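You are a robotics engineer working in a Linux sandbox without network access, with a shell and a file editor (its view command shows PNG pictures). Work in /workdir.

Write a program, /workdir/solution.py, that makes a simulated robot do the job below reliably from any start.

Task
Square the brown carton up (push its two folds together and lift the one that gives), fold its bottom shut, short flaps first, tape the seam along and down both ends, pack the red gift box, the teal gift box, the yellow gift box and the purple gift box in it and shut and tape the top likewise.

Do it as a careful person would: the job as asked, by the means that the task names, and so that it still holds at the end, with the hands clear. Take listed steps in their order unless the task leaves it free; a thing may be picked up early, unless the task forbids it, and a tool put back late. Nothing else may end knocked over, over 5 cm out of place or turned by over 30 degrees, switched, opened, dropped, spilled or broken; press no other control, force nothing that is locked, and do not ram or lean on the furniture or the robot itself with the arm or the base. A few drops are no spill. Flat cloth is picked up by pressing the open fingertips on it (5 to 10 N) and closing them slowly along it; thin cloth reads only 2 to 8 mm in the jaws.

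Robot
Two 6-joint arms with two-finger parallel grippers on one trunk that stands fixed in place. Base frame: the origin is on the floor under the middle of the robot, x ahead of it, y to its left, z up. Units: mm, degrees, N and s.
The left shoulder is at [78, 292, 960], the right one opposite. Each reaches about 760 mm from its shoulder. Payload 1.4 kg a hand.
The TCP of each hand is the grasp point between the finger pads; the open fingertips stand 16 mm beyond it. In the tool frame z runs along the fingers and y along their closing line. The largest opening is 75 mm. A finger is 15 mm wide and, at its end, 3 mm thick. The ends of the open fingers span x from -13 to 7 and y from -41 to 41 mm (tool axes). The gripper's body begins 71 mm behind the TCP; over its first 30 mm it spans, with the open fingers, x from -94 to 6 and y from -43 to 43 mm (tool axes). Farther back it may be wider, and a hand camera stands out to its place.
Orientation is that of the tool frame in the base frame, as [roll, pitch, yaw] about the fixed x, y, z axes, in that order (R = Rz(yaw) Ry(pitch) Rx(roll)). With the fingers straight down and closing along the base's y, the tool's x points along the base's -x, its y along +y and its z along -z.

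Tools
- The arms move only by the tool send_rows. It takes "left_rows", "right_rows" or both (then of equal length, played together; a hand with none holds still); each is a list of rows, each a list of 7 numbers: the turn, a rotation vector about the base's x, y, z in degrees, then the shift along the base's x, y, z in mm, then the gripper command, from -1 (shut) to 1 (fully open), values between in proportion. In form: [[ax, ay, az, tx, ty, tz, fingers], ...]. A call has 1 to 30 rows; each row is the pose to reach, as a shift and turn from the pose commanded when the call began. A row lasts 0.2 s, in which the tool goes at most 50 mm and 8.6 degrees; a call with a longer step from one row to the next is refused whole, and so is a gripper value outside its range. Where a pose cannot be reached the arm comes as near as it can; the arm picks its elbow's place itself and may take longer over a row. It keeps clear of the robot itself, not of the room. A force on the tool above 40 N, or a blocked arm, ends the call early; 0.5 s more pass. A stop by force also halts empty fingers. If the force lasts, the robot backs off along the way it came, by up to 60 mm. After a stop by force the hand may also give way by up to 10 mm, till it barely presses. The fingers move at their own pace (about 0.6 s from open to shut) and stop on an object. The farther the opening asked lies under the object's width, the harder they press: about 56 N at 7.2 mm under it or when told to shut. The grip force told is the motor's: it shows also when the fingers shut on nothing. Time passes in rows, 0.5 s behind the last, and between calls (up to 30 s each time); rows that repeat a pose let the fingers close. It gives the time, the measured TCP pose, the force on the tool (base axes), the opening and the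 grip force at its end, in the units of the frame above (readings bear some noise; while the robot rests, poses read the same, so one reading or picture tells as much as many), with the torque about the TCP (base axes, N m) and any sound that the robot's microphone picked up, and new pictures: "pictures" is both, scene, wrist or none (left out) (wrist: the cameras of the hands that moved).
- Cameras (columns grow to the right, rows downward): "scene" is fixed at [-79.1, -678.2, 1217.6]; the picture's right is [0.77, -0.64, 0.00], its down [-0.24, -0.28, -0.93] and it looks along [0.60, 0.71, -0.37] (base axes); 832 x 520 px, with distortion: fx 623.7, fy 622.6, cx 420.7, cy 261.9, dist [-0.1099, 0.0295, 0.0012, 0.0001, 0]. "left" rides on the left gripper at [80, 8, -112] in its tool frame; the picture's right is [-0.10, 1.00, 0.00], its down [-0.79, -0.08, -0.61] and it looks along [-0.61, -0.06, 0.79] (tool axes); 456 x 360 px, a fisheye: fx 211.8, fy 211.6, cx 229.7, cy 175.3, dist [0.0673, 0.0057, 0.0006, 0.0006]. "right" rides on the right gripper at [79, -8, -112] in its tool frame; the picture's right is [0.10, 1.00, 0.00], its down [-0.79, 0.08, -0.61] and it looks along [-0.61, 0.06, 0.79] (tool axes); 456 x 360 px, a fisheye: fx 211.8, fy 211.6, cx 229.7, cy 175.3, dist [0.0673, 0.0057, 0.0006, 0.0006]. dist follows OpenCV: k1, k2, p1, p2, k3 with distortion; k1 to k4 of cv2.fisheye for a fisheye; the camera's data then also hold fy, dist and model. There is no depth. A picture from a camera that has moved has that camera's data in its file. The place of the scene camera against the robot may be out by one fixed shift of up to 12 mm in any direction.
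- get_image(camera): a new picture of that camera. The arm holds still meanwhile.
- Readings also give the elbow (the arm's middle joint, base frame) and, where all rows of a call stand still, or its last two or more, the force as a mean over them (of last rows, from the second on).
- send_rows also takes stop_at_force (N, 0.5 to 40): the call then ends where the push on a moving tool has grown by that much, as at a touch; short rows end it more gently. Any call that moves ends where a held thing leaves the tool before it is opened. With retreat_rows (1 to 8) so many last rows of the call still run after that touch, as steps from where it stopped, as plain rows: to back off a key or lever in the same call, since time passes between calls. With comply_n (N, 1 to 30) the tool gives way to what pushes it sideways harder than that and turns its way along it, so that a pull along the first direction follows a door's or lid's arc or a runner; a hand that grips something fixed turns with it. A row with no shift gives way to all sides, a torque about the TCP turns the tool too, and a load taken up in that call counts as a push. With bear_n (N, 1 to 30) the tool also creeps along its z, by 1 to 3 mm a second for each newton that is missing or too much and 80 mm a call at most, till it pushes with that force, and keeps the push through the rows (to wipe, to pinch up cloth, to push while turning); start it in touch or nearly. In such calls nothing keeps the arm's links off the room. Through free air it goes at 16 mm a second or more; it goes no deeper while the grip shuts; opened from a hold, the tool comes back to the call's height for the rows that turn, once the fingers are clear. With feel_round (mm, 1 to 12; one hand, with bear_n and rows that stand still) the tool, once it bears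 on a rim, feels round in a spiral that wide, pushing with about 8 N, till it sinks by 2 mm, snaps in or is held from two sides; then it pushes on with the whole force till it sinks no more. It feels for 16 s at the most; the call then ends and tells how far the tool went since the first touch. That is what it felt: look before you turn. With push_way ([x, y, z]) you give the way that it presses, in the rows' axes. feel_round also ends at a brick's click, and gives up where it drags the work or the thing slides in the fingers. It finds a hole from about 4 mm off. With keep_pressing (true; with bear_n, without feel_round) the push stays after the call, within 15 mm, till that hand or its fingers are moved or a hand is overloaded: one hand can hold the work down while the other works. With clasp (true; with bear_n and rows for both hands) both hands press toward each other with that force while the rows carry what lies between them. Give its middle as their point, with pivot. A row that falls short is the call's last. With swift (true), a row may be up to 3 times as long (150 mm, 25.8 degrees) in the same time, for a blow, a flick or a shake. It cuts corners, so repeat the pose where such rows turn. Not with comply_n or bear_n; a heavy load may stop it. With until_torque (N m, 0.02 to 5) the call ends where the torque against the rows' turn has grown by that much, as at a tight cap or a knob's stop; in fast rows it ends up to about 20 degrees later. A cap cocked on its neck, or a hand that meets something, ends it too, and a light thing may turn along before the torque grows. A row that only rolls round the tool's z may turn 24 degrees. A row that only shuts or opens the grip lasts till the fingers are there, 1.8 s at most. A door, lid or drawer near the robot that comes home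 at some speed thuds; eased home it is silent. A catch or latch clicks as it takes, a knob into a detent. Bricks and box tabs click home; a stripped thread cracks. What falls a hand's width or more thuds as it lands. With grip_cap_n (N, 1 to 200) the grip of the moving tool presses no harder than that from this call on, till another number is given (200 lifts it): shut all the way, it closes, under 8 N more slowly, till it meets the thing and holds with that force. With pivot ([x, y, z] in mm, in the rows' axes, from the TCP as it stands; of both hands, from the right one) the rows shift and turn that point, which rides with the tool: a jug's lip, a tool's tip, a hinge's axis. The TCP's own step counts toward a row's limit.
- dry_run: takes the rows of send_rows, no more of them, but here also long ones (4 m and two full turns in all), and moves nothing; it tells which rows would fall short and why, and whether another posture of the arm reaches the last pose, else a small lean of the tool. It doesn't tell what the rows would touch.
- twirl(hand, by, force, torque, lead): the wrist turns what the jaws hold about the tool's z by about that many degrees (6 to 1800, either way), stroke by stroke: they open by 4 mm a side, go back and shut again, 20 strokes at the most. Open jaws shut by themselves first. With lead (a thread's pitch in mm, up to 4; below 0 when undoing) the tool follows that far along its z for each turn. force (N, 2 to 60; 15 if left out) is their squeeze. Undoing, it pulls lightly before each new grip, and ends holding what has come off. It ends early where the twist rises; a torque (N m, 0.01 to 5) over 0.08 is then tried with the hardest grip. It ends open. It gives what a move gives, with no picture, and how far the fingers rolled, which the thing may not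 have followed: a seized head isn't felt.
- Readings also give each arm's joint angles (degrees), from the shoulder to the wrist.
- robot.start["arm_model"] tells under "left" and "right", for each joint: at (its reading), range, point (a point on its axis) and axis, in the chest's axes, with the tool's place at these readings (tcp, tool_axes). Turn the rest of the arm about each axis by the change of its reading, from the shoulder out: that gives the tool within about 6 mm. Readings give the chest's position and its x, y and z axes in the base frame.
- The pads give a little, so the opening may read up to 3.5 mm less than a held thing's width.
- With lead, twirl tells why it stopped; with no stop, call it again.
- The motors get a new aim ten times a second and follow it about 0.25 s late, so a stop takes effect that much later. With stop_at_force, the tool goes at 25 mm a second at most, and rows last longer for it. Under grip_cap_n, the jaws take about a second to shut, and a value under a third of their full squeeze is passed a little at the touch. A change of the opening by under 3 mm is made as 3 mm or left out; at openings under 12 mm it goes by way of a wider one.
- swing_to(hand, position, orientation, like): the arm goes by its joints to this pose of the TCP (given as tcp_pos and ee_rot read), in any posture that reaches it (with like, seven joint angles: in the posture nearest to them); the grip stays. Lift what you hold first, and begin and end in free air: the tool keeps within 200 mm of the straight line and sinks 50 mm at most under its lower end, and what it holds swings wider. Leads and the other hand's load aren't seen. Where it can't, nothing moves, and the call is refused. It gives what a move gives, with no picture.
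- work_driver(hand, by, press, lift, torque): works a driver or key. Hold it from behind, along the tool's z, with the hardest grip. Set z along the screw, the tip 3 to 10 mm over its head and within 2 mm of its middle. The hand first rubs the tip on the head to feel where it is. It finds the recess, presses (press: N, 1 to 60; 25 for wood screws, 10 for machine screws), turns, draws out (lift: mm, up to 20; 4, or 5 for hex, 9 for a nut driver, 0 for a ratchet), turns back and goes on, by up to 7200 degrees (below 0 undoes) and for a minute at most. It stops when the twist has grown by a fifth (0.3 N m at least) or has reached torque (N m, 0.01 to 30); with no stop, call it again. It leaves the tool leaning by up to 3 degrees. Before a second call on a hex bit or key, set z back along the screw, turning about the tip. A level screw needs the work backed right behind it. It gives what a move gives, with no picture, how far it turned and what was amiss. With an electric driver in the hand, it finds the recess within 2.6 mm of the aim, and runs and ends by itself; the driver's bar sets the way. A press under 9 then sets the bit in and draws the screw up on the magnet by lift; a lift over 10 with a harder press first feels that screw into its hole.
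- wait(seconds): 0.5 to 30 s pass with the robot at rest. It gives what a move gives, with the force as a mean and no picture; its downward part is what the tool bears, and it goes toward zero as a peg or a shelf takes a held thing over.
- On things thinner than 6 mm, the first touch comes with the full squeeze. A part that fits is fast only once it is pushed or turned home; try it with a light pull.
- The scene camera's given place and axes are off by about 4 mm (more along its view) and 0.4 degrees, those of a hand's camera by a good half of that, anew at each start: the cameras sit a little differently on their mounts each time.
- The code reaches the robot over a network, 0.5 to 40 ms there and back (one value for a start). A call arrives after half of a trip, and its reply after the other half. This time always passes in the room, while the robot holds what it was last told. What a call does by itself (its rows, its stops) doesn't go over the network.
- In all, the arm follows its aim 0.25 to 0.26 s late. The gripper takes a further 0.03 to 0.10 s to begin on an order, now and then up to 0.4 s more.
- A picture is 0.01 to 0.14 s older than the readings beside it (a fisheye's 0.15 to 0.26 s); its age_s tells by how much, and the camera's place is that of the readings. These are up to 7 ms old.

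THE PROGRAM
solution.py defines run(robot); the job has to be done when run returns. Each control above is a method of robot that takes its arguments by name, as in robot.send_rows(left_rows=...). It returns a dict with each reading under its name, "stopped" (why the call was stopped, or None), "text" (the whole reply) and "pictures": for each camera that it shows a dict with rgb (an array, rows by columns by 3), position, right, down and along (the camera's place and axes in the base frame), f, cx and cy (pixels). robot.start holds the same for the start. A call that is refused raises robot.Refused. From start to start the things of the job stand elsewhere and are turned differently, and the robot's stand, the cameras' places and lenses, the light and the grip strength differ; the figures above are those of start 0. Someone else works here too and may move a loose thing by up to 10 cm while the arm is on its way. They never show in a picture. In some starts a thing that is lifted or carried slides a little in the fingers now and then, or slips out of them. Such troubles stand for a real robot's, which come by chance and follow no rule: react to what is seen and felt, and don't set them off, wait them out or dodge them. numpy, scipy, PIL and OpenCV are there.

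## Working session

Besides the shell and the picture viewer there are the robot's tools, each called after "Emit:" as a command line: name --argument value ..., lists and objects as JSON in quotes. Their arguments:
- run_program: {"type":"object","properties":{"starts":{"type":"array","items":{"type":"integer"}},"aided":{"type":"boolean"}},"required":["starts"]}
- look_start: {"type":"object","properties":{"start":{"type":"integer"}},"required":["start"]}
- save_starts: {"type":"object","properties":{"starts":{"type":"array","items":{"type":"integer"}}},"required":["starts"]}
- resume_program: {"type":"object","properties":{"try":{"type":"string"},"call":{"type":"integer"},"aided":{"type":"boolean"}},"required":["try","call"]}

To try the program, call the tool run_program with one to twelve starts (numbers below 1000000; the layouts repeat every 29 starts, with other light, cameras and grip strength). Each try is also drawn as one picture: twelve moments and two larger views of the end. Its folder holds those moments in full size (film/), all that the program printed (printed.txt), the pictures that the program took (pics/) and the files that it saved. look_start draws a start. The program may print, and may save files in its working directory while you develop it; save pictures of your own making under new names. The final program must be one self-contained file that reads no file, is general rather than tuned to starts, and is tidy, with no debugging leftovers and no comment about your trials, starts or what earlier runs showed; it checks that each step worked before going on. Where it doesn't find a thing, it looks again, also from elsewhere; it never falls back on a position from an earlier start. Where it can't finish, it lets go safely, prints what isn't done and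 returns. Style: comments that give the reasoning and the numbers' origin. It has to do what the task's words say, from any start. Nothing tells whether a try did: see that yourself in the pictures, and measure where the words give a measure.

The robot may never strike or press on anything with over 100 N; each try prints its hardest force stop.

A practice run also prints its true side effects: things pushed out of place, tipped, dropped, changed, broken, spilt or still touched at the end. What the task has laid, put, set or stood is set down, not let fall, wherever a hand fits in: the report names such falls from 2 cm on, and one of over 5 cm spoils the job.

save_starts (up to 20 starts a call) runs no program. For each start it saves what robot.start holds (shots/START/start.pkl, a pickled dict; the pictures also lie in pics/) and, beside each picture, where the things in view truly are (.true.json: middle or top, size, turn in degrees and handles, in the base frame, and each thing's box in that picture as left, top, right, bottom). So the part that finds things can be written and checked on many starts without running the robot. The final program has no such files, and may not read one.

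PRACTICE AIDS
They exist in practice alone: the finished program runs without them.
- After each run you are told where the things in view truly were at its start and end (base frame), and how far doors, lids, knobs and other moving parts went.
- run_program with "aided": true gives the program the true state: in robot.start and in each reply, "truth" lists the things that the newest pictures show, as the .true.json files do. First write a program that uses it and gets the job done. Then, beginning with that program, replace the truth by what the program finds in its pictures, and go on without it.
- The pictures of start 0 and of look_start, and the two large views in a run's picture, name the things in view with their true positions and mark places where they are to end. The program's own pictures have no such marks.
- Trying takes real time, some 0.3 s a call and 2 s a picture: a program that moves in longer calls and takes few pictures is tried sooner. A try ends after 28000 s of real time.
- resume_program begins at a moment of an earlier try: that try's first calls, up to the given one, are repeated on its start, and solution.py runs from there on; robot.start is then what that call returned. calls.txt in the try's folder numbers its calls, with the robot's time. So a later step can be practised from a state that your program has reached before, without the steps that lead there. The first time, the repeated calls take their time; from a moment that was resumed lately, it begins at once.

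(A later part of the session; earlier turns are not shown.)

```bash
cd /workdir; sed -n 1,420p src/f_steps*
```

```text
# ---------------------------------------------------------------- the job

WORK_YAW = -52.0
TRIES = 6

# The right hand while it lifts the fold, in the flat carton's frame: the pad of its outer finger is the ramp.
RAMP_AT = -60  # along the fold: at the wall's near end, away from the gun's roll
RAMP_POINT, RAMP_CLEAR = np.array([0, -37.5, 16]), (250, RAMP_AT - 10, 145)
RAMP_START, RAMP_END = frame((-0.65, 0.2, -1), -Y), frame((-0.68, 0.21, -0.7), np.array([-0.14, -0.98, -0.15]))


def lifting(corner):
    """The ramp's place under the right wall, and the hand's orientation."""
    R = turn(rotvec(RAMP_END @ RAMP_START.T) * np.clip((corner - 15) / 45, 0, 1)) @ RAMP_START
    return np.array([110 + 142 * cosd(corner), RAMP_AT, 142 * sind(corner) - 4 * cosd(corner)]), R


STUCK_SHUT = 4.5  # at a smaller corner angle, no finger fits between the layers
SLIDING = 0.35  # friction of the carton on the table
PIN_AT, AJAR = 18, 34  # the left hand's place along the ledge, and the corner angle of the first lift
FLAT_MIDDLE = np.array([75, 0, 0])
FLAT_RIM = [(u, v, 0) for u in np.linspace(-113, 263, 15) for v in np.linspace(-127, 127, 11) if abs(u - 75) > 180 or abs(v) > 120]

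# Ways to pinch a flap, in its frame (along the hinge, normal, toward the edge).
PINCHES = np.array([frame((sind(a), 0, -cosd(a)), s * X) for a in range(-60, 61, 5) for s in (1, -1)])
PINCH_AT = 57  # from the hinge: the pads lie wholly on the flap

# What the jaws read on a thing, and the force of the grip.
ON_FLAP, ON_HANDLE, ON_GIFT = ((1.5, 11), 25), ((17, 28), 200), ((47, 58), 30)

CREASE = (260, 395)  # N mm that bend a short and a long flap's crease
PUSH_AT = 57  # from a short flap's hinge
RIDGE_TIPS = np.array([(x, y, 16.0) for x in (-8, 7) for y in (-3, 3)])
RIDGES = unit(np.array([(x, y, -20) for x in (-33, 7) for y in (-11, 11)]) - RIDGE_TIPS)
RAMP_REACH = 24
HALF_SHUT = 54  # from 45 degrees on, a long flap keeps the short ones down


def ridge_slopes(R, inward):
    """Slopes of the shut fingers' four long edges, seen along the flap's edge."""
    ridges = RIDGES @ np.swapaxes(R, -1, -2)
    return np.degrees(np.arctan2(ridges[..., 2], ridges @ inward))


def ramp_place(box, sign, u, slope, fold, up):
    """Where the fingertip is while the sloping fingers lie on a long flap's edge."""
    hinge, outward, normal = box.flap(LONG, sign, fold)
    slope = min(slope, 90 - fold)
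    down = RAMP_REACH * (sign * box.N * cosd(slope) - Z * sind(slope))
    return hinge + box.U * u + outward * FLAP + normal * BOARD / 2 + down + Z * up + sign * box.N * 0.6 * min(up, 25)


def gun_grip(lean, side, x):
    """The hand on the gun's handle, in the gun's frame; side 1 has its camera toward the nose."""
    return np.array([x, 33, -6.0]), frame((sind(lean), 0, -cosd(lean)), side * X)


WORKING_GRIP = gun_grip(12, 1, -188)
ON_WALL, ON_TOP = 113.5 + ROLLER, 5.8 + ROLLER  # the roller's middle when it touches the carton


def on_gun(gun, grip):
    origin, axes = gun_frame(gun)
    return Way(origin + axes @ grip[0], axes @ grip[1], point=ZERO)


# The gifts go into the left end, so that the right flap can be bent in past square beside them.
# (u, n, and the way in which the gift is tilted: the fingers thicken upward and must miss the flaps)
SLOTS = [(-76, 40, (0, -14)), (-4, 40, (0, -14)), (-75, -38, (14, 0)), (-1, -38, (0, 0))]
GIFT_GRIP = GIFT[2] - 10  # the TCP over the gift's foot
GIFT_BALLS = np.array([(0, 0, z, 38) for z in (30, 46)], float)
OVER_GIFTS = 95
LEANS, ASLANT = range(-24, 49, 6), (-54, -48, -42, 42, 48, 54)  # about the closing line, toward the camera


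def slot_path(box, slot):
    """Poses of a gift from over the rim down to the floor.

    It enters nearer to the middle, and tilted toward the robot: so high, the hand can't point down."""
    u, n, tilt = slot
    tilt, entry = box.axes @ [*tilt, 0], -18 * box.N
    edge, up = tilt / max(norm(tilt), 1) * GIFT[0] / 2, Z * GIFT[2] / 2
    centre = box.point(u, n, -2 * HALF_HEIGHT[SHORT] + BOARD / 2) + edge + turn(np.cross(Z, tilt)) @ (up - edge)
    inward = box.axes @ [12 * (u < -50), -12 * np.sign(n), 0]
    turns = [turn(np.cross(Z, between(tilt, entry, f))) for f in (1, 0.55, 0.2, 0, 0)]
    return [(centre + height * Z + share * inward - T @ up, T @ box.axes) for T, height, share in zip(turns, (205, 140, 95, 55, 0), (1, 1, 0.3, 0, 0))]


def on_gift(pose, grip, opening=None):
    foot, axes = pose
    return Way(foot + axes[:, 2] * GIFT_GRIP, axes @ grip, opening, point=ZERO)


def gift_grips(arm, poses, blocks, opening=75, leans=LEANS):
    """Ranking of the grips, in the gift's frame, that can follow its poses."""
    stops = [Stop(foot + axes[:, 2] * GIFT_GRIP, axes, blocks) for foot, axes in poses]
    return merged({lean: arm.rank(stops, lambda G: np.full(len(G), abs(lean) / 12), among=yawed(np.arange(4) * 90) @ DOWN @ about(1, -lean),
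                              point=ZERO, opening=opening) for lean in leans})


def apart(p, yaw, q, other_yaw):
    """How much two places differ, with a degree counting as 3 mm."""
    return max(norm(p[:2] - q[:2]), 3 * abs(wrap(yaw - other_yaw)))


def flap_frame(box, sign, u, fold):
    hinge, outward, _ = box.flap(LONG, sign, fold)
    return hinge + box.U * u + outward * PINCH_AT, np.array([box.U, np.cross(outward, box.U), outward]).T


class Job:
    def __init__(self, robot):
        self.arms = Arms(robot)
        self.eyes = Eyes(robot, self.arms)
        self.box = None  # the carton as last seen, or as a step should have left it
        self.maybe = []  # what else may have become of it in that step
        self.berth = None  # where it is to stand
        self.moves = 0  # how often it has been moved back there
        self.strips = 0  # seams taped
        self.tied = False  # whether the tape joins the gun to the carton
        self.filled = {}  # {gift: slot}
        self.carried = {}  # {hand: (name, the place it came from, grip)}
        self.home = None  # where the gun lay before it was touched

    # -------- what comes next

    def to_do(self):
        """The steps that the pictures and the touch don't yet show as done, in their order: [(what, how)]."""
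        box, taped = self.box, self.strips > 0
        braced = taped or min(box.flaps[:2]) > 75  # it can't be sheared any more
        folded = min(box.flaps) > 38  # the long flaps rest at about 50 degrees
        astray = box.upright and self.strips < 2 and self.moves < 3 and apart(box.centre, box.yaw, self.berth.centre, self.berth.yaw) > 30
        gun = self.eyes.places.get("gun")
        steps = [("open the flat carton", self.open_up, taped or box.upright or box.corner > 45),
                 ("stand it on its end", self.stand_up, taped or box.upright),
                 ("square it up", self.pull_square, braced or box.corner > 84 and not astray),
                 ("move it back to its place", self.move_back, not astray),
                 ("fold the bottom's short flaps", self.fold_bottom_short, braced),
                 ("fold the bottom's long flaps", self.fold_long, taped or folded),
                 ("tape the bottom", self.tape, taped),
                 ("tip the carton over", self.tip_over, box.sealed),
                 ("stand it on its bottom", self.stand_up, box.sealed and box.upright),
                 *[(f"pack the {name} gift box", partial(self.pack, name), name in self.filled) for name in GIFTS],
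                 ("fold the top's short flaps", self.fold_top, box.sealed and max(box.flaps[2:]) > 38),
                 ("fold the top's long flaps", self.fold_long, box.sealed and folded),
                 ("tape the top", self.tape, self.strips > 1),
                 ("put the tape gun back", self.return_gun, not self.home or gun and apart(*gun[:2], *self.home[:2]) < 25)]
        return [(what, how) for what, how, done in steps if not done]

    def attempt(self, step):
        self.maybe = []
        try:
            step()
        except Trouble as trouble:
            print("Trouble:", trouble)
            note('TROUBLE', trouble); self.eyes.peek('scene', 'right', 'left')  # DEV
            self.let_go()
        self.look()

    def let_go(self):
        """After trouble: stop pushing, back off, and put back what the hands still carry."""
        for last in False, False, True:
            try:
                return self.come_away()
            except Trouble as trouble:
                print("Trouble:", trouble)
                note('TROUBLE', trouble)  # DEV
                if last:
                    raise

    def come_away(self):
        arms = self.arms
        for h in [h for h in self.carried if arms.lost(h)]:
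            name, place, _ = self.carried.pop(h)
            below = arms.pose(h)[0] + arms.pose(h)[1] @ arms.held[h].centre
            self.eyes.places[name] = self.eyes.ground(place._replace(foot=below))
            self.eyes.missing.add(name)
            arms.held[h] = NOTHING
        arms.relax()
        arms.go({h: Way(*arms.pose(h), point=ZERO) for h in SIDE})
        gripping = [h for h in SIDE if h not in self.carried and arms.opening[h] == 0 and arms.width(h) > 1.5]
        if gripping:
            arms.go({h: arms.way[h]._replace(opening=min(arms.width(h) + 28, 75)) for h in gripping}, dwell=3)
        for h in SIDE:
            arms.back_off(h, self.around() + self.box.blocks())
        if self.tied and self.carried:
            self.tied = False  # it is tried only once
            over = [self.gun(u, ON_TOP + 30, tilt) for u, tilt in ((self.box.local(arms.pose("right")[0])[0], 10), (-60, 40))]
            arms.go({"right": over + [self.gun(-ON_WALL - 10, a, self.far_lean()) for a in (ON_TOP + 10, -50)]})
            self.cut()
        self.tied = False
        for h, (name, place, grip) in list(self.carried.items()):
            self.put_gun() if name == "gun" else self.set_down(h, place, grip)

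    def give_up(self):
        """Leaves the gun where it lay and the hands clear, as far as that can be done."""
        for step in self.let_go, self.return_gun, partial(self.travel, **PARK):
            try:
                step()
            except (Trouble, self.arms.robot.Refused) as trouble:
                print("Trouble:", trouble)

    # -------- getting about

    def around(self):
        return ROOM + self.eyes.blocks()

    def travel(self, pace=42, **goals):
        self.arms.travel(goals, self.around() + (self.box.blocks() if self.box.upright else [self.box.hull()]), pace)

    def approach(self, pace=42, **goals):
        """Travel to the carton, and make sure from there that it is where the hands expect it."""
        self.travel(pace, **goals)
        self.eyes.sight(list(goals), self.box)

    def look(self):
        """With both hands out of the way, see where the carton has got to."""
        self.travel(**PARK)
        self.box = self.eyes.look([self.box, *self.maybe])

    def spot(self, length, width, yaw, wish, room=12, overhang=15):
        """The free place nearest to `wish` for a footprint of this size."""
        x, y = np.meshgrid(np.arange(330, 640, 5.0), np.arange(-330, 20, 5.0))
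        centres = np.c_[x.ravel(), y.ravel(), np.full(x.size, TABLE + 4)]
        k = np.linspace(-0.5, 0.5, 9)
        rim = np.array([(a * length, b * width, 0) for a in k for b in k if max(abs(a), abs(b)) == 0.5]) @ yawed(yaw).T
        points = centres[:, None] + rim
        free = floor_room(points, self.eyes.blocks())
        cost = norm(centres[:, :2] - wish) + 5 * shortfall(free, room) + 2 * shortfall(points[..., 0].min(1), self.eyes.edge - overhang)
        note('spot', centres[cost.argmin()], free[cost.argmin()])  # DEV
        return centres[cost.argmin(), :2]

    def work_spot(self, sealed):
        """The tape gun pushes the carton some way along its seam, so room is left at its left end.

        Sealed, it stands lower: farther out, the gun then clears the robot's plate."""
        U = yawed(WORK_YAW)[:2, 0]
        return self.spot(227 + 24, 157, WORK_YAW, np.array([475 if sealed else 450, -145]) - 12 * U, overhang=55) + 12 * U

    # -------- squaring

    def lie_cost(self, x, y, yaw):
        """How badly a place suits for squaring, for arrays of places of the flat carton: 0 is good."""
        axes, origin = yawed(yaw), np.stack([x, y, np.full_like(x, TABLE + BOARD)], -1)
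        spots = lambda points: origin[:, None] + np.array(points, float) @ np.swapaxes(axes, 1, 2)
        arm = self.arms["right"]
        reach = lambda p, R: arm.inverse(spots([p])[:, 0] - axes @ R @ RAMP_POINT, axes @ R)
        cost = shortfall(reach(*lifting(50))[1], 14) + shortfall(reach(RAMP_CLEAR, RAMP_START)[1], 6)
        cost += shortfall(clearance(arm.body(reach((268, RAMP_AT, 0), RAMP_START)[0], 75)[:, TIPS:], self.around()[1:]), 14)
        cost += shortfall(spots([(0, -125, 0)])[:, 0, 0], 336)  # nearer, the left hand meets the robot's plate
        cost += 3 * shortfall(floor_room(spots(FLAT_RIM + [(280, RAMP_AT + v, 0) for v in (-15, 15)]), self.eyes.blocks()), 8)
        cost += shortfall(clearance(dots(spots([(-110, v, 70) for v in range(-120, 121, 20)])), self.eyes.blocks()), 45) / 8
        return cost + shortfall(spots([(u, -127, 0) for u in (0, 260)])[..., 0].min(1), self.eyes.edge + 5) / 4

    def shift_flat(self):
        """Slide the flat carton to where both hands can work on it; returns False if it lies well enough."""
        arms, flat = self.arms, self.box
        grid = np.meshgrid(np.arange(440, 561, 10.0), np.arange(-210, -29, 5.0), np.arange(-108, -73, 4.0))
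        places = np.vstack([flat.pose()[:3], np.stack(grid, -1).reshape(-1, 3)])
        bad = self.lie_cost(*places.T)
        k = np.argmin(bad + norm((places - places[0]) * [1, 1, 2]) / 8)
        note('lie', bad[0], bad[k], places[k])  # DEV
        if bad[0] < bad[k] + (40 if flat.corner < STUCK_SHUT else 400) or flat.corner > 20:  # pressing on it shuts it again
            return False

        def on_it(points, f, bow):
            """Where these points of the carton are on its way, which bows out to miss the boards."""
            first, last = (np.array([x, y, TABLE + BOARD]) + yawed(yaw) @ FLAT_MIDDLE for x, y, yaw in places[[0, k]])
            return between(first, last, f) + 4 * f * (1 - f) * bow + (points - FLAT_MIDDLE) @ yawed(between(*places[[0, k], 2], f)).T

        bow = min((np.array([x, y, 0]) for x in (-30, 0, 30) for y in range(-60, 61, 15)), key=lambda bow: norm(bow) / 5
                  + shortfall(floor_room(np.array([on_it(FLAT_RIM, f, bow) for f in (0.2, 0.4, 0.6, 0.8)]), self.eyes.blocks()), 6).sum())

        # Two fingertips press on it, far enough apart to turn it: their pads hold better than the table does.
        tip = lambda h, f: on_it(FLAT_MIDDLE + [SIDE[h] * 145, -70, 2 * BOARD], f, bow)
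        chosen, _ = choose_both(**{h: arms[h].rank([Stop(tip(h, f) + z * Z, blocks=self.around()) for f in (0, 0.5, 1) for z in (0, 40)],
                                                   lambda G: angle(G[..., 2], -Z) ** 2 / 10) for h in SIDE})

        def ways(f, up=0, press=0, drag=0.0):
            return {h: Way(tip(h, f) + up * Z, chosen[h], 0, press * (drag * unit(tip(h, f + 0.01) - tip(h, f)) - Z)) for h in SIDE}

        self.approach(**ways(0, 45))
        self.maybe = [Carton.lying(*places[k], FLAT)]
        arms.settle(ways(0, 14))
        arms.go(together([ways(0, press=2), ways(0, press=6)]), pace=6)
        arms.go(together([ways(f, press=6, drag=SLIDING) for f in np.linspace(0, 1, 7)]), pace=8, learn=0.8, free=dict.fromkeys(SIDE, Z), slack=35)
        arms.go(ways(1, press=6, drag=SLIDING), pace=8)
        arms.relax()
        arms.go(together([{h: w._replace(at=arms.at(h)) for h, w in ways(1).items()}, ways(1, 50)]), pace=12)
        self.box = self.maybe[0]
        return True

    def open_up(self):
        """Push the right fold toward the left one and lift it, while the left hand keeps the lower layer down.

        The lower layer shows only as a ledge of 4 mm. Only a steep finger holds on that, and a steep
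        hand is in the rising flaps' way: so the first time the carton is opened only a little, and
        the second time the gap that it has kept lets a slanting finger in."""
        for _ in range(3):
            if not self.shift_flat():
                break
            self.look()
        arms, flat, ajar = self.arms, self.box, self.box.corner > STUCK_SHUT
        U, V = flat.U, -flat.A
        axes, origin = np.array([U, V, Z]).T, flat.wall(LONG, -1)[0] + Z * BOARD / 2
        at = lambda u, v, z: origin + axes @ [u, v, z]
        opened = lambda corner: Carton.lying(*(origin + 4 * V)[:2], flat.yaw, corner)
        swept = lambda c: np.array([(*at(-110 + r * cosd(c), v, r * sind(c)), 4) for r in range(30, 151, 20) for v in range(-120, 121, 30)])
        widest = max([c for c in range(90, 121, 2) if clearance(swept(c), self.eyes.blocks()) > 12] + [90]) + 3 if ajar else AJAR
        lean, inmost, above, strict, out = (45, -116, 6, 0.06, (-150, 150)) if ajar else (24, -124, 4, 1, (-142, 50))

        def ramp(u, z, force=ZERO):
            return Way(at(u, RAMP_AT, z), axes @ RAMP_START, 75, force, RAMP_POINT)

        def lift(corner, force=1.5):
            p, R = lifting(corner)
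            return Way(at(*p), axes @ R, 75, force * (Z * cosd(corner) - U * sind(corner)), RAMP_POINT)

        sweep = Block(at(40, 0, 0), axes, (540, 254, 300 * sind(min(widest, 90)) + 7))
        passing = np.concatenate([arms.body("right", arms.solve("right", lift(c))[0], 75) for c in np.linspace(widest / 2, widest, 3)])
        R = arms["left"].choose([Stop(at(PIN_AT, v, z), blocks=self.around(), near=[sweep]) for v, z in ((inmost, 0), (-148, 0), (-142, 50), out)],
                                lambda G: (np.degrees(np.arctan2(G[..., 2] @ V, -G[..., 2, 2])) - lean) ** 2 * strict / 4
                                + 150 * strict * (G[..., 1] @ U) ** 2 + 8 * (G[..., 2] @ U) ** 2, want=6, other=passing)

        def pin(v, z, force=0):
            return Way(at(PIN_AT, v, z), R, 0, force * (0.2 * V - Z))

        self.approach(left=pin(-142, 50), right=ramp(272, 60))
        self.maybe = [opened(corner) for corner in (FLAT, 7, 20, 45, 65)]
        arms.settle({"left": pin(-142, 30), "right": ramp(272, 40)})
        if not ajar:  # the upper layer's top tells the fingertip's true height
            top = (110 + PIN_AT) * sind(FLAT) + BOARD
            arms.go({"left": pin(-110, top + 12), "right": ramp(272, 8)}, pace=10, learn=0.8)
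            arms.go({"left": pin(-110, top, 3)}, pace=5, dwell=2)
            arms.nudge["left"] = arms.nudge["left"] + Z * (at(0, 0, top) - arms.at("left"))[2]
            note('touch', arms.nudge["left"])  # DEV
            arms.go({"left": [pin(-112, top + 10), pin(-148, top + 8)]}, pace=10)
        arms.go({"left": pin(-148, 5), "right": ramp(272, 8)}, pace=10, learn=0.8)

        # Friction holds the hand off by millimetres, by the way it comes: so it takes a run-up until that ends at the right height.
        for _ in range(4):
            arms.go({"left": [pin(-148, above), pin(-135, above)], "right": [ramp(272, 0, -2 * Z)] * 2}, pace=5, learn=0.8, free={"right": Z})
            if abs(arms.at("left")[2] - origin[2] - above) < 1.5:
                break
        arms.go({"left": pin(inmost, above)}, pace=4)  # against the upper flap's edge, which pushes the carton a little
        arms.go({"left": [pin(inmost + 3, 0, force) for force in (1, 4, 9)]}, pace=4)
        height = arms.at("left")[2] - origin[2]
        note('ledge', height)  # DEV
        if not ajar and not -2 < height < 5:  # the table is 3.5 mm lower, the upper layer 8 mm higher
            raise Trouble("the left fingertip has missed the lower layer")

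        arms.go({"right": ramp(252, 0, -1.5 * Z - 4 * U)}, pace=4)
        arms.go({"right": [lift(c) for c in np.linspace(0, AJAR, 4)]}, pace=8, learn=0.8, slack=30)
        if ajar:
            arms.go({"right": [lift(c) for c in np.linspace(AJAR, widest, 10)]}, pace=12)
            arms.wait(9)  # a crease keeps more of its bend when it is held
            self.eyes.peek()  # DEV
            arms.go({"right": [lift(c, 0) for c in np.linspace(widest, 45, 7)]})
            away = [lift(45, 0), ramp(0, 0)._replace(at=at(*RAMP_CLEAR))]
        else:
            arms.go({"right": lift(AJAR)}, dwell=25)
            self.eyes.peek()  # DEV
            arms.go({"right": [lift(c, 0) for c in np.linspace(AJAR, 3, 4)]}, pace=12)
            away = [ramp(274, 10), ramp(274, 60)]
        arms.relax()
        arms.go({"left": [pin(inmost, 2), pin(-146, 8), pin(*out)], "right": away[:1] + away})
        self.box = opened(0.58 * widest if ajar else 12)

    def stand_up(self):
        """Pinch the upper flap of the lying carton and turn it onto its far end, at the work place.

        The hand cannot lie level so near the robot: it comes down at the pitch `first`, and turns
        less than the carton does. The flap's crease takes up the difference."""
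        arms, box = self.arms, self.box
        goal = self.berth = Carton.standing(*self.work_spot(box.sealed), WORK_YAW, box.corner, box.sealed)
        depth, half = goal.centre[2] - TABLE, box.centre[2] - TABLE
        steepest, free = 76, 66  # from `free` on, the carton stands on its far edge and drops onto its end

        def held(t, u, first):
            f = min(t / free, 1)
            U, ahead, _ = yawed(between(box.yaw, goal.yaw, ease(f))).T
            edge = between(box.centre - box.A * depth - Z * half, goal.centre - goal.N * half - Z * depth, ease(f))
            lift = 10 * np.sqrt(abs(np.sin(np.pi * f))) - 3 * (t > free)
            centre = edge + turn(-U * t) @ (Z * half - ahead * depth) + Z * lift
            return flap_frame(box.but(centre=centre, U=U, A=turn(-U * t) @ -ahead), 1, u, t - between(first, steepest, f))

        def around_edge(u, first):
            """Where the open jaws have the flap, which is still level, between them."""
            p, F = held(0, u, first)
            return flap_frame(box, 1, u, 0)[0] + (FLAP - PINCH_AT) * (box.A - F[:, 2]) + 17 * np.tan(np.radians(first)) * unit(Z - F[:, 2] * F[2, 2])

        options = []
        for u, first in ((u, first) for u in (-50, -25, 0, 25) for first in (18, 26, 35)):
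            frames = [held(t, u, first) for t in (0, 20, 40, 60, 75, 90)]
            stops = [Stop(p, F @ frames[0][1].T, self.around()) for p, F in frames]
            stops += [Stop(around_edge(u, first) + d * frames[0][1][:, 2], np.eye(3), self.around() + box.blocks((1, LONG, 1))) for d in (0, 50)]
            stops += [stops[5]._replace(at=stops[5].at + z * Z, blocks=goal.blocks((1, LONG, 1))) for z in (0, 50)]
            best = arms["right"].rank(stops, lambda G: (G[..., 2] @ box.U) ** 2 * 6, among=frames[0][1] @ PINCHES, point=ZERO, opening=46)
            balance = u + 75 * cosd(box.corner)  # how far the pinch is from above the carton's middle
            options.append((best.cost[0] + abs(balance) / 15 + first / 8, best.room[0], u, first, frames[0][1].T @ best.R[0]))
        cost, room, u, first, grip = min(options, key=lambda o: o[0])
        note('stand', cost, room, u, first, grip.round(2).tolist())  # DEV
        if room < -3:
            raise Trouble("no way to turn the carton up")

        def way(t):
            p, F = held(t, u, first)
            return Way(p, F @ grip, point=ZERO)

        inside = way(0)._replace(at=around_edge(u, first), opening=46)
        before = inside._replace(at=inside.at - 50 * inside.R[:, 2])
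        self.approach(right=before._replace(at=before.at + 15 * Z))
        arms.settle({"right": before})
        arms.go({"right": inside}, pace=10, learn=0.5)
        self.eyes.peek()  # DEV
        self.maybe = [box, goal]
        arms.grip({"right": way(0)}, *ON_FLAP)
        self.eyes.peek()  # DEV
        for start, end in ((0, 30), (30, free), (free, 90)):
            arms.go({"right": [way(t) for t in np.linspace(start, end, 6)[1:]]}, pace=14)
```

```bash
cd /workdir; sed -n 420,700p src/f_steps*
```

```text
            arms.go({"right": [way(t) for t in np.linspace(start, end, 6)[1:]]}, pace=14)
            self.eyes.peek()  # DEV
        done = way(90)._replace(at=between(way(90).at, flap_frame(goal, 1, u, 0)[0], 0.6), opening=44)
        arms.go({"right": done}, dwell=3)
        arms.relax()
        arms.go({"right": done._replace(at=done.at + 55 * Z)})
        self.box = goal

    def pull_square(self):
        """Pinch both long flaps and pull the corners past square, since the creases spring back."""
        arms, box = self.arms, self.box
        goal = self.berth.but(corner=90)
        widest = 135 if box.corner < 85 else 100  # 135 is as far as the creases go; square already, it is only moved
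        state = lambda f, corner: box.but(centre=between(box.centre, goal.centre, f), U=yawed(between(box.yaw, goal.yaw, f))[:, 0], corner=corner)

        def ranking(h, u):
            sign, stops = -SIDE[h], []
            for b, up, opening in ((box, 0, 36), (box, 48, 36), (state(1, widest), 0, 4), (goal, 0, 30), (goal, 45, 30)):
                p, F = flap_frame(b, sign, u, 0)
                stops.append(Stop(p + up * Z, b.axes @ box.axes.T, self.around() + b.blocks((1, LONG, sign)), [b.panel(LONG, sign, 0)], opening))
            return arms[h].rank(stops, lambda G: (G[..., 2] @ box.U) ** 2 * 4 + (70 - abs(u)) / 15, flap_frame(box, sign, u, 0)[1] @ PINCHES, ZERO, want=10)

        chosen, along = choose_both(**{h: merged({s * u: ranking(h, s * u) for u in (40, 55, 70)}) for h, s in SIDE.items()})

        def ways(b, up=0, opening=None, pull=0):
            frames = {h: flap_frame(b, -SIDE[h], along[h], 0) for h in SIDE}
            line = unit(frames["right"][0] - frames["left"][0])
            return {h: Way(p + up * Z, b.axes @ box.axes.T @ chosen[h], opening, SIDE[h] * pull * line, ZERO) for h, (p, _) in frames.items()}

        self.approach(**ways(box, 48, 40))
        arms.settle(ways(box, 44))
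        arms.go(ways(box), pace=10, learn=0.5)
        self.maybe = [box, goal]
        arms.grip(ways(box), *ON_FLAP)
        self.eyes.peek()  # DEV
        corners = np.linspace(box.corner, widest, 9)
        arms.go(together([ways(state(min(k / 4, 1), c), pull=min(k, 3)) for k, c in enumerate(corners)]), pace=12)
        self.eyes.peek()  # DEV
        arms.go(ways(state(1, widest), pull=6))
        arms.wait(10)
        self.eyes.peek()  # DEV
        arms.go(together([ways(state(1, c)) for c in np.linspace(widest, 90, 5)]), pace=15, learn=0.7)
        arms.go(ways(goal))
        self.eyes.peek()  # DEV
        arms.go(ways(goal, opening=30), dwell=3)
        arms.relax()
        arms.go(ways(goal, 48))
        self.box = goal

    # -------- folding

    def fold_short(self, folds):
        """Push both short flaps in with the fingertips, to {hand: angle}; returns a function for the ways.

        Pushed from both ends at once, the light carton stays where it is. Without a bottom it would
        fold flat between two points, so the left hand is open and holds its wall's direction."""
        arms, box = self.arms, self.box
        opening = {"left": 0 if box.sealed else 66, "right": 0}
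        among = {"left": ORIENTATIONS if box.sealed else np.array([frame(box.U * cosd(p) - Z * sind(p), -Z) for p in range(36, 70, 2)]), "right": ORIENTATIONS}
        # (n, the hand's first tilt); on the top, the left finger keeps out of the far flap's way
        variants = {"left": [(-36, 0), (-26, 0)] if box.sealed else [(0, 0)], "right": [(n, tilt) for n in (-12, 0) for tilt in (0, 14, 28)]}

        def place(h, variant, share, out):
            """The left hand steepens as its flap dips; the right one, which starts at the end of its reach, rights itself."""
            n, tilt = variants[h][int(variant)]
            hinge, outward, normal = box.flap(SHORT, SIDE[h], share * folds[h])
            T = turn(box.N * max(share * folds[h] - 100, 0) / 2 if h == "left" else box.U * tilt * (1 - share))
            return hinge + PUSH_AT * outward + out * normal + n * box.N, T, normal

        def ranking(h, variant):
            s, stops = SIDE[h], []
            for share, out in ((0, 36), (0.3, 4), (0.55, 30), (0.7, 4), (1.02, 4)):
                stops.append(Stop(*place(h, variant, share, out)[:2], self.around() + box.blocks((1, SHORT, -1), (1, SHORT, 1)), [box.panel(SHORT, s, share * folds[h])]))
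            if box.sealed and h == "left":
                stops[-1].blocks.extend(box.panel(LONG, 1, fold) for fold in range(10, 100, 10))
            slant = -Z - s * box.U * (1.1 if h == "left" else 0.3)
            return arms[h].rank(stops, lambda G: angle(G[..., 2], slant) ** 2 / 200 + np.abs(variants[h][variant]).sum() / 8,
                                among[h], opening=opening[h], keep=500, want=14)

        chosen, variant = choose_both(**{h: merged({k: ranking(h, k) for k in range(len(variants[h]))}) for h in SIDE})

        def ways(share, out=4, effort=dict.fromkeys(SIDE, 0)):
            places = {h: place(h, variant[h], share, out) for h in SIDE}
            return {h: Way(p, T @ chosen[h], opening[h], -normal * effort[h] * min(share * 8, 1)) for h, (p, T, normal) in places.items()}

        def reached(h):
            hinge, outward, normal = box.flap(SHORT, SIDE[h], 70)
            return (74 + heading((arms.at(h) - hinge) @ np.array([outward, -normal]).T)) / folds[h]

        # The aim is never far ahead of the flaps: else the tips would slide down to the hinges.
        self.approach(**ways(0, 36))
        self.maybe = [box.but(flaps=(left, right, 0, 0)) for left in (0, 50) for right in (0, 50)]
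        arms.go(ways(0, 24), learn=0.8)
        aim, done, effort = 0, 0, dict.fromkeys(SIDE, CREASE[SHORT] / PUSH_AT)
        while done < 0.975:
            last, aim = aim, min(max(done + 0.18, aim), 1)
            arms.go(together([ways(f, effort=effort) for f in np.linspace(last, aim, 3)]), pace=11, learn=0.6,
                    free={h: place(h, variant[h], aim, 0)[2] for h in SIDE}, slack=22)
            effort = {h: effort[h] + np.clip(0.1 * folds[h] * (aim - reached(h)), -1, 1.5) for h in SIDE}
            done = min(map(reached, SIDE))
            note('short', aim, [reached(h) * folds[h] for h in SIDE], list(effort.values()))  # DEV
            self.eyes.peek()  # DEV
            if max(effort.values()) > 13:
                raise Trouble("a short flap is stuck")
        arms.wait(9)  # a crease keeps more of its bend when it is held
        return ways

    def leave_short(self, ways, *hands):
        self.arms.relax(*hands)
        self.arms.go({h: [ways(share, out)[h] for share, out in ((0.8, 4), (0.6, 10), (0.45, 36))] for h in hands})

    def ramps(self, beside=None):
        """Chooses how the hands lie on the long flaps' edges, the right one on the far flap; returns a function for their ways.

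        The sloping fingers push a flap in and down at once, so that the carton doesn't slide."""
        arms, box = self.arms, self.box

        # (near flap, far flap, height over their edges); on the top, the far flap goes first
        moments = [(0, 0, 45), (0, 0, 0), *([(0, 30, 0), (0, HALF_SHUT, 0), (30, HALF_SHUT, 0)] if box.sealed else [(30, 30, 0)]), (HALF_SHUT, HALF_SHUT, 0), (90, 90, 0)]

        def ranking(h, u):
            sign, stops = SIDE[h], []
            for near, far, up in moments:
                own, other = (far, near)[::sign]
                stops.append(Stop(ramp_place(box, sign, u, 42, own, up), np.eye(3), self.around() + [box.panel(LONG, -sign, other)][:other < 90],
                                  [box.panel(LONG, sign, own), box.hull()]))
            return arms[h].rank(stops, lambda G: (ridge_slopes(G, -sign * box.N).min(-1) - 42) ** 2 / 20 + 30 * shortfall(-sign * G[..., 2] @ box.U, 0.3) + abs(u) / 5
                                + 30 * shortfall(sign * G[..., 0] @ box.U, 0.1), want=16, other=beside if h == "right" else None)

        chosen, along = choose_both(**{h: merged({s * u: ranking(h, s * u) for u in (10, 26)}) for h, s in SIDE.items()})

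        def ways(hands, fold, up=0, effort=1.0):
            result = {}
            for h in hands:
                sign, slopes = SIDE[h], ridge_slopes(chosen[h], -SIDE[h] * box.N)
                tilt = np.interp(fold, (0, 45, 65, 90), (slopes.min() - 6, 30, 20, 0))
                lever = np.interp(fold, (80 - slopes.min(), 90 - slopes.min()), (FLAP, FLAP - RAMP_REACH))
                force = (-sign * box.N * sind(tilt) - Z * cosd(tilt)) * CREASE[LONG] / lever / sind(tilt + fold)
                result[h] = Way(ramp_place(box, sign, along[h], slopes.min(), fold, up), chosen[h], 0, effort * force, RIDGE_TIPS[slopes.argmin()])
            return result

        return ways

    def start_long(self, ways, *hands):
        arms = self.arms
        self.approach(**ways(hands, 0, 45, 0))
        self.maybe += [self.box.but(flaps=(90, 90, near, far)) for near in (0, 50) for far in (0, 50)]
        arms.go(ways(hands, 0, 25, 0), learn=0.8)
        arms.go(ways(hands, 0, 12, 0), learn=0.8)
        arms.go(ways(hands, 0, 0, 0.7), pace=9)
        self.bend_long(ways, hands, (0, 15, 32, HALF_SHUT))

    def bend_long(self, ways, hands, folds):
        for first, last in zip(folds, folds[1:]):
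            self.arms.go(together([ways(hands, f) for f in np.linspace(first, last, 3)[1:]]), pace=9, learn=0.4, slack=26)
            self.eyes.peek()  # DEV

    def finish_long(self, ways):
        """Pressed flat for a while, the long flaps spring back only half way."""
        arms = self.arms
        self.bend_long(ways, SIDE, (HALF_SHUT, 72, 92))
        arms.go(ways(SIDE, 92, effort=1.2), dwell=20)
        self.eyes.peek()  # DEV
        arms.relax()
        arms.go(together([ways(SIDE, f, effort=0.2) for f in (90, 70, 45)] + [ways(SIDE, 35, 45, 0)]))
        self.box = self.box.but(flaps=(90, 90, 50, 50))

    def fold_bottom_short(self):
        """Bent in by 145 degrees, the short flaps spring back to level."""
        self.leave_short(self.fold_short({"left": 145, "right": 145}), *SIDE)
        self.box = self.box.but(flaps=(90, 90, 0, 0))

    def fold_long(self):
        ramps = self.ramps()
        self.start_long(ramps, *SIDE)
        self.finish_long(ramps)

    def fold_top(self):
        """The gifts stop the left flap just past level, so the left hand holds it until the far flap is over it."""
        short = self.fold_short({"left": 97, "right": 145})
        self.leave_short(short, "right")
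        self.box = self.box.but(flaps=(90, 90, 0, 0))
        self.maybe += [self.box.but(flaps=(58, 90, 0, 0))]
        ramps = self.ramps(beside=self.arms.body("left"))
        self.start_long(ramps, "right")
        self.arms.go(ramps(["right"], HALF_SHUT, effort=0.65))  # enough to hold it there: more, and it would creep on
        self.leave_short(short, "left")
        self.box = self.box.but(flaps=(90, 90, 0, HALF_SHUT))
        self.start_long(ramps, "left")
        self.finish_long(ramps)

    # -------- taping

    def grip_gun(self, grip):
        """Returns the gun's place."""
        arms, way = self.arms, on_gun(self.eyes.places["gun"], grip)
        self.travel(right=way._replace(at=way.at + 75 * Z, opening=52), left=ASIDE["left"])
        way = on_gun(self.eyes.close_look("right", "gun", self.box), grip)
        arms.settle({"right": way._replace(at=way.at + 45 * Z)})
        place = self.eyes.close_look("right", "gun", self.box)
        way, self.home = on_gun(place, grip), self.home or place
        arms.settle({"right": way}, pace=12)
        arms.grip({"right": way}, *ON_HANDLE)
        return place

    def leave_gun(self, place, grip):
        arms, way = self.arms, on_gun(place, grip)
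        arms.held["right"], self.eyes.places["gun"] = NOTHING, place
        self.carried.pop("right", None)
        arms.go({"right": way._replace(at=way.at - 3 * Z)}, pace=4)
        arms.go({"right": way._replace(opening=52)}, dwell=3)
        arms.relax()
        arms.go({"right": way._replace(at=way.at + 70 * Z)})

    def slide_gun(self, goal):
        """Slide and turn the lying gun on its board."""
        arms = self.arms
        path = lambda start: [Place(between(start.foot, goal.foot, f), between(start.yaw, goal.yaw, f)) for f in np.linspace(0, 1, 7)]
        grip = max([gun_grip(lean, -1, -226) for lean in (0, 8, 16, 24)],
                   key=lambda g: min(14, *(arms.solve("right", on_gun(p, g))[1] for p in path(self.eyes.places["gun"]))))
        arms.go({"right": [on_gun(p, grip)._replace(force=2.5 * Z) for p in path(self.grip_gun(grip))]}, pace=9)
        self.leave_gun(goal, grip)

    def return_gun(self):
        if self.home and "gun" in self.eyes.places:
            self.slide_gun(self.home)

    def working_margin(self, place):
        way = on_gun(place, WORKING_GRIP)
        return min(self.arms.solve("right", way._replace(at=way.at + z * Z))[1] for z in (0, 75))

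    def gun_station(self):
        """Where the gun must lie for the working grip, which the last joint can't turn to as the gun is found."""
        gun = self.home or self.eyes.places["gun"]
        options = [(back, Place(gun.foot - back * yawed(gun.yaw)[:, 0], yaw)) for back in range(0, 141, 20) for yaw in range(10, 81, 3)]
        return min(options, key=lambda o: shortfall(self.working_margin(o[1]), 9) + o[0] / 20 + o[1].yaw / 10)[1]

    def take_gun(self):
        arms, (p, R) = self.arms, WORKING_GRIP
        if self.working_margin(self.eyes.places["gun"]) < 3:
            self.slide_gun(self.gun_station())
            self.look()
        place = self.grip_gun(WORKING_GRIP)
        arms.held["right"] = Held(arms.width("right"), np.c_[(GUN_BALLS[:, :3] - p) @ R, GUN_BALLS[:, 3]], (GUN_CENTRE - p) @ R, GUN_WEIGHT)
        self.carried["right"] = "gun", self.eyes.places.pop("gun"), WORKING_GRIP
        way = on_gun(place, WORKING_GRIP)
        arms.go({"right": [way._replace(at=way.at + z * Z) for z in (15, 75)]}, pace=10)

    def put_gun(self):
        arms, (_, place, grip) = self.arms, self.carried["right"]
        way = on_gun(place, grip)
        self.travel(pace=26, right=way._replace(at=way.at + 75 * Z))
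        arms.go({"right": way._replace(at=way.at + 25 * Z)}, learn=0.8)
        arms.go({"right": way._replace(at=way.at + 8 * Z)}, pace=8, learn=0.8)
        arms.go({"right": way}, pace=4)
        self.leave_gun(place, grip)

    def gun(self, u, a, tilt, force=ZERO):
        """The gun with its roller on the seam's line, its handle leaning by `tilt` to the left."""
        U, (grip_at, grip) = self.box.U, WORKING_GRIP
        axes = np.array([U * sind(tilt) - Z * cosd(tilt), Z * sind(tilt) + U * cosd(tilt), -self.box.N]).T
        return Way(self.box.point(u, 0, a), axes @ grip, None, force, -grip_at @ grip)

    def far_lean(self):
        """The gun's tilt on the left wall: under 45 degrees the blade cuts, and too far over the hand meets the robot's plate."""
        room = lambda tilt: clearance(self.arms.body("right", self.arms.solve("right", self.gun(-ON_WALL - 5, -52, tilt))[0]), ROOM)
        return max([tilt for tilt in range(52, 63, 2) if room(tilt) > 0] + [52])

    def follow(self, sign):
        """The roller on an end wall shows how far the carton has slid."""
        slid = self.box.local(self.arms.at("right"))[0] - sign * ON_WALL
        note('slid', slid)  # DEV
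        self.box = self.box.but(centre=self.box.centre + self.box.U * slid)

    def tape_on(self):
        """Roll the gun up the right wall and along the seam; returns the sounds of both."""
        arms, U, gun = self.arms, self.box.U, self.gun

        # The left hand's two fingertips hold the two long flaps down, and the carton against the
        # roller. The steeper the hand, the harder it can press and the better its pads grip.
        def hold(a, opening, force=ZERO, pitch=None):
```

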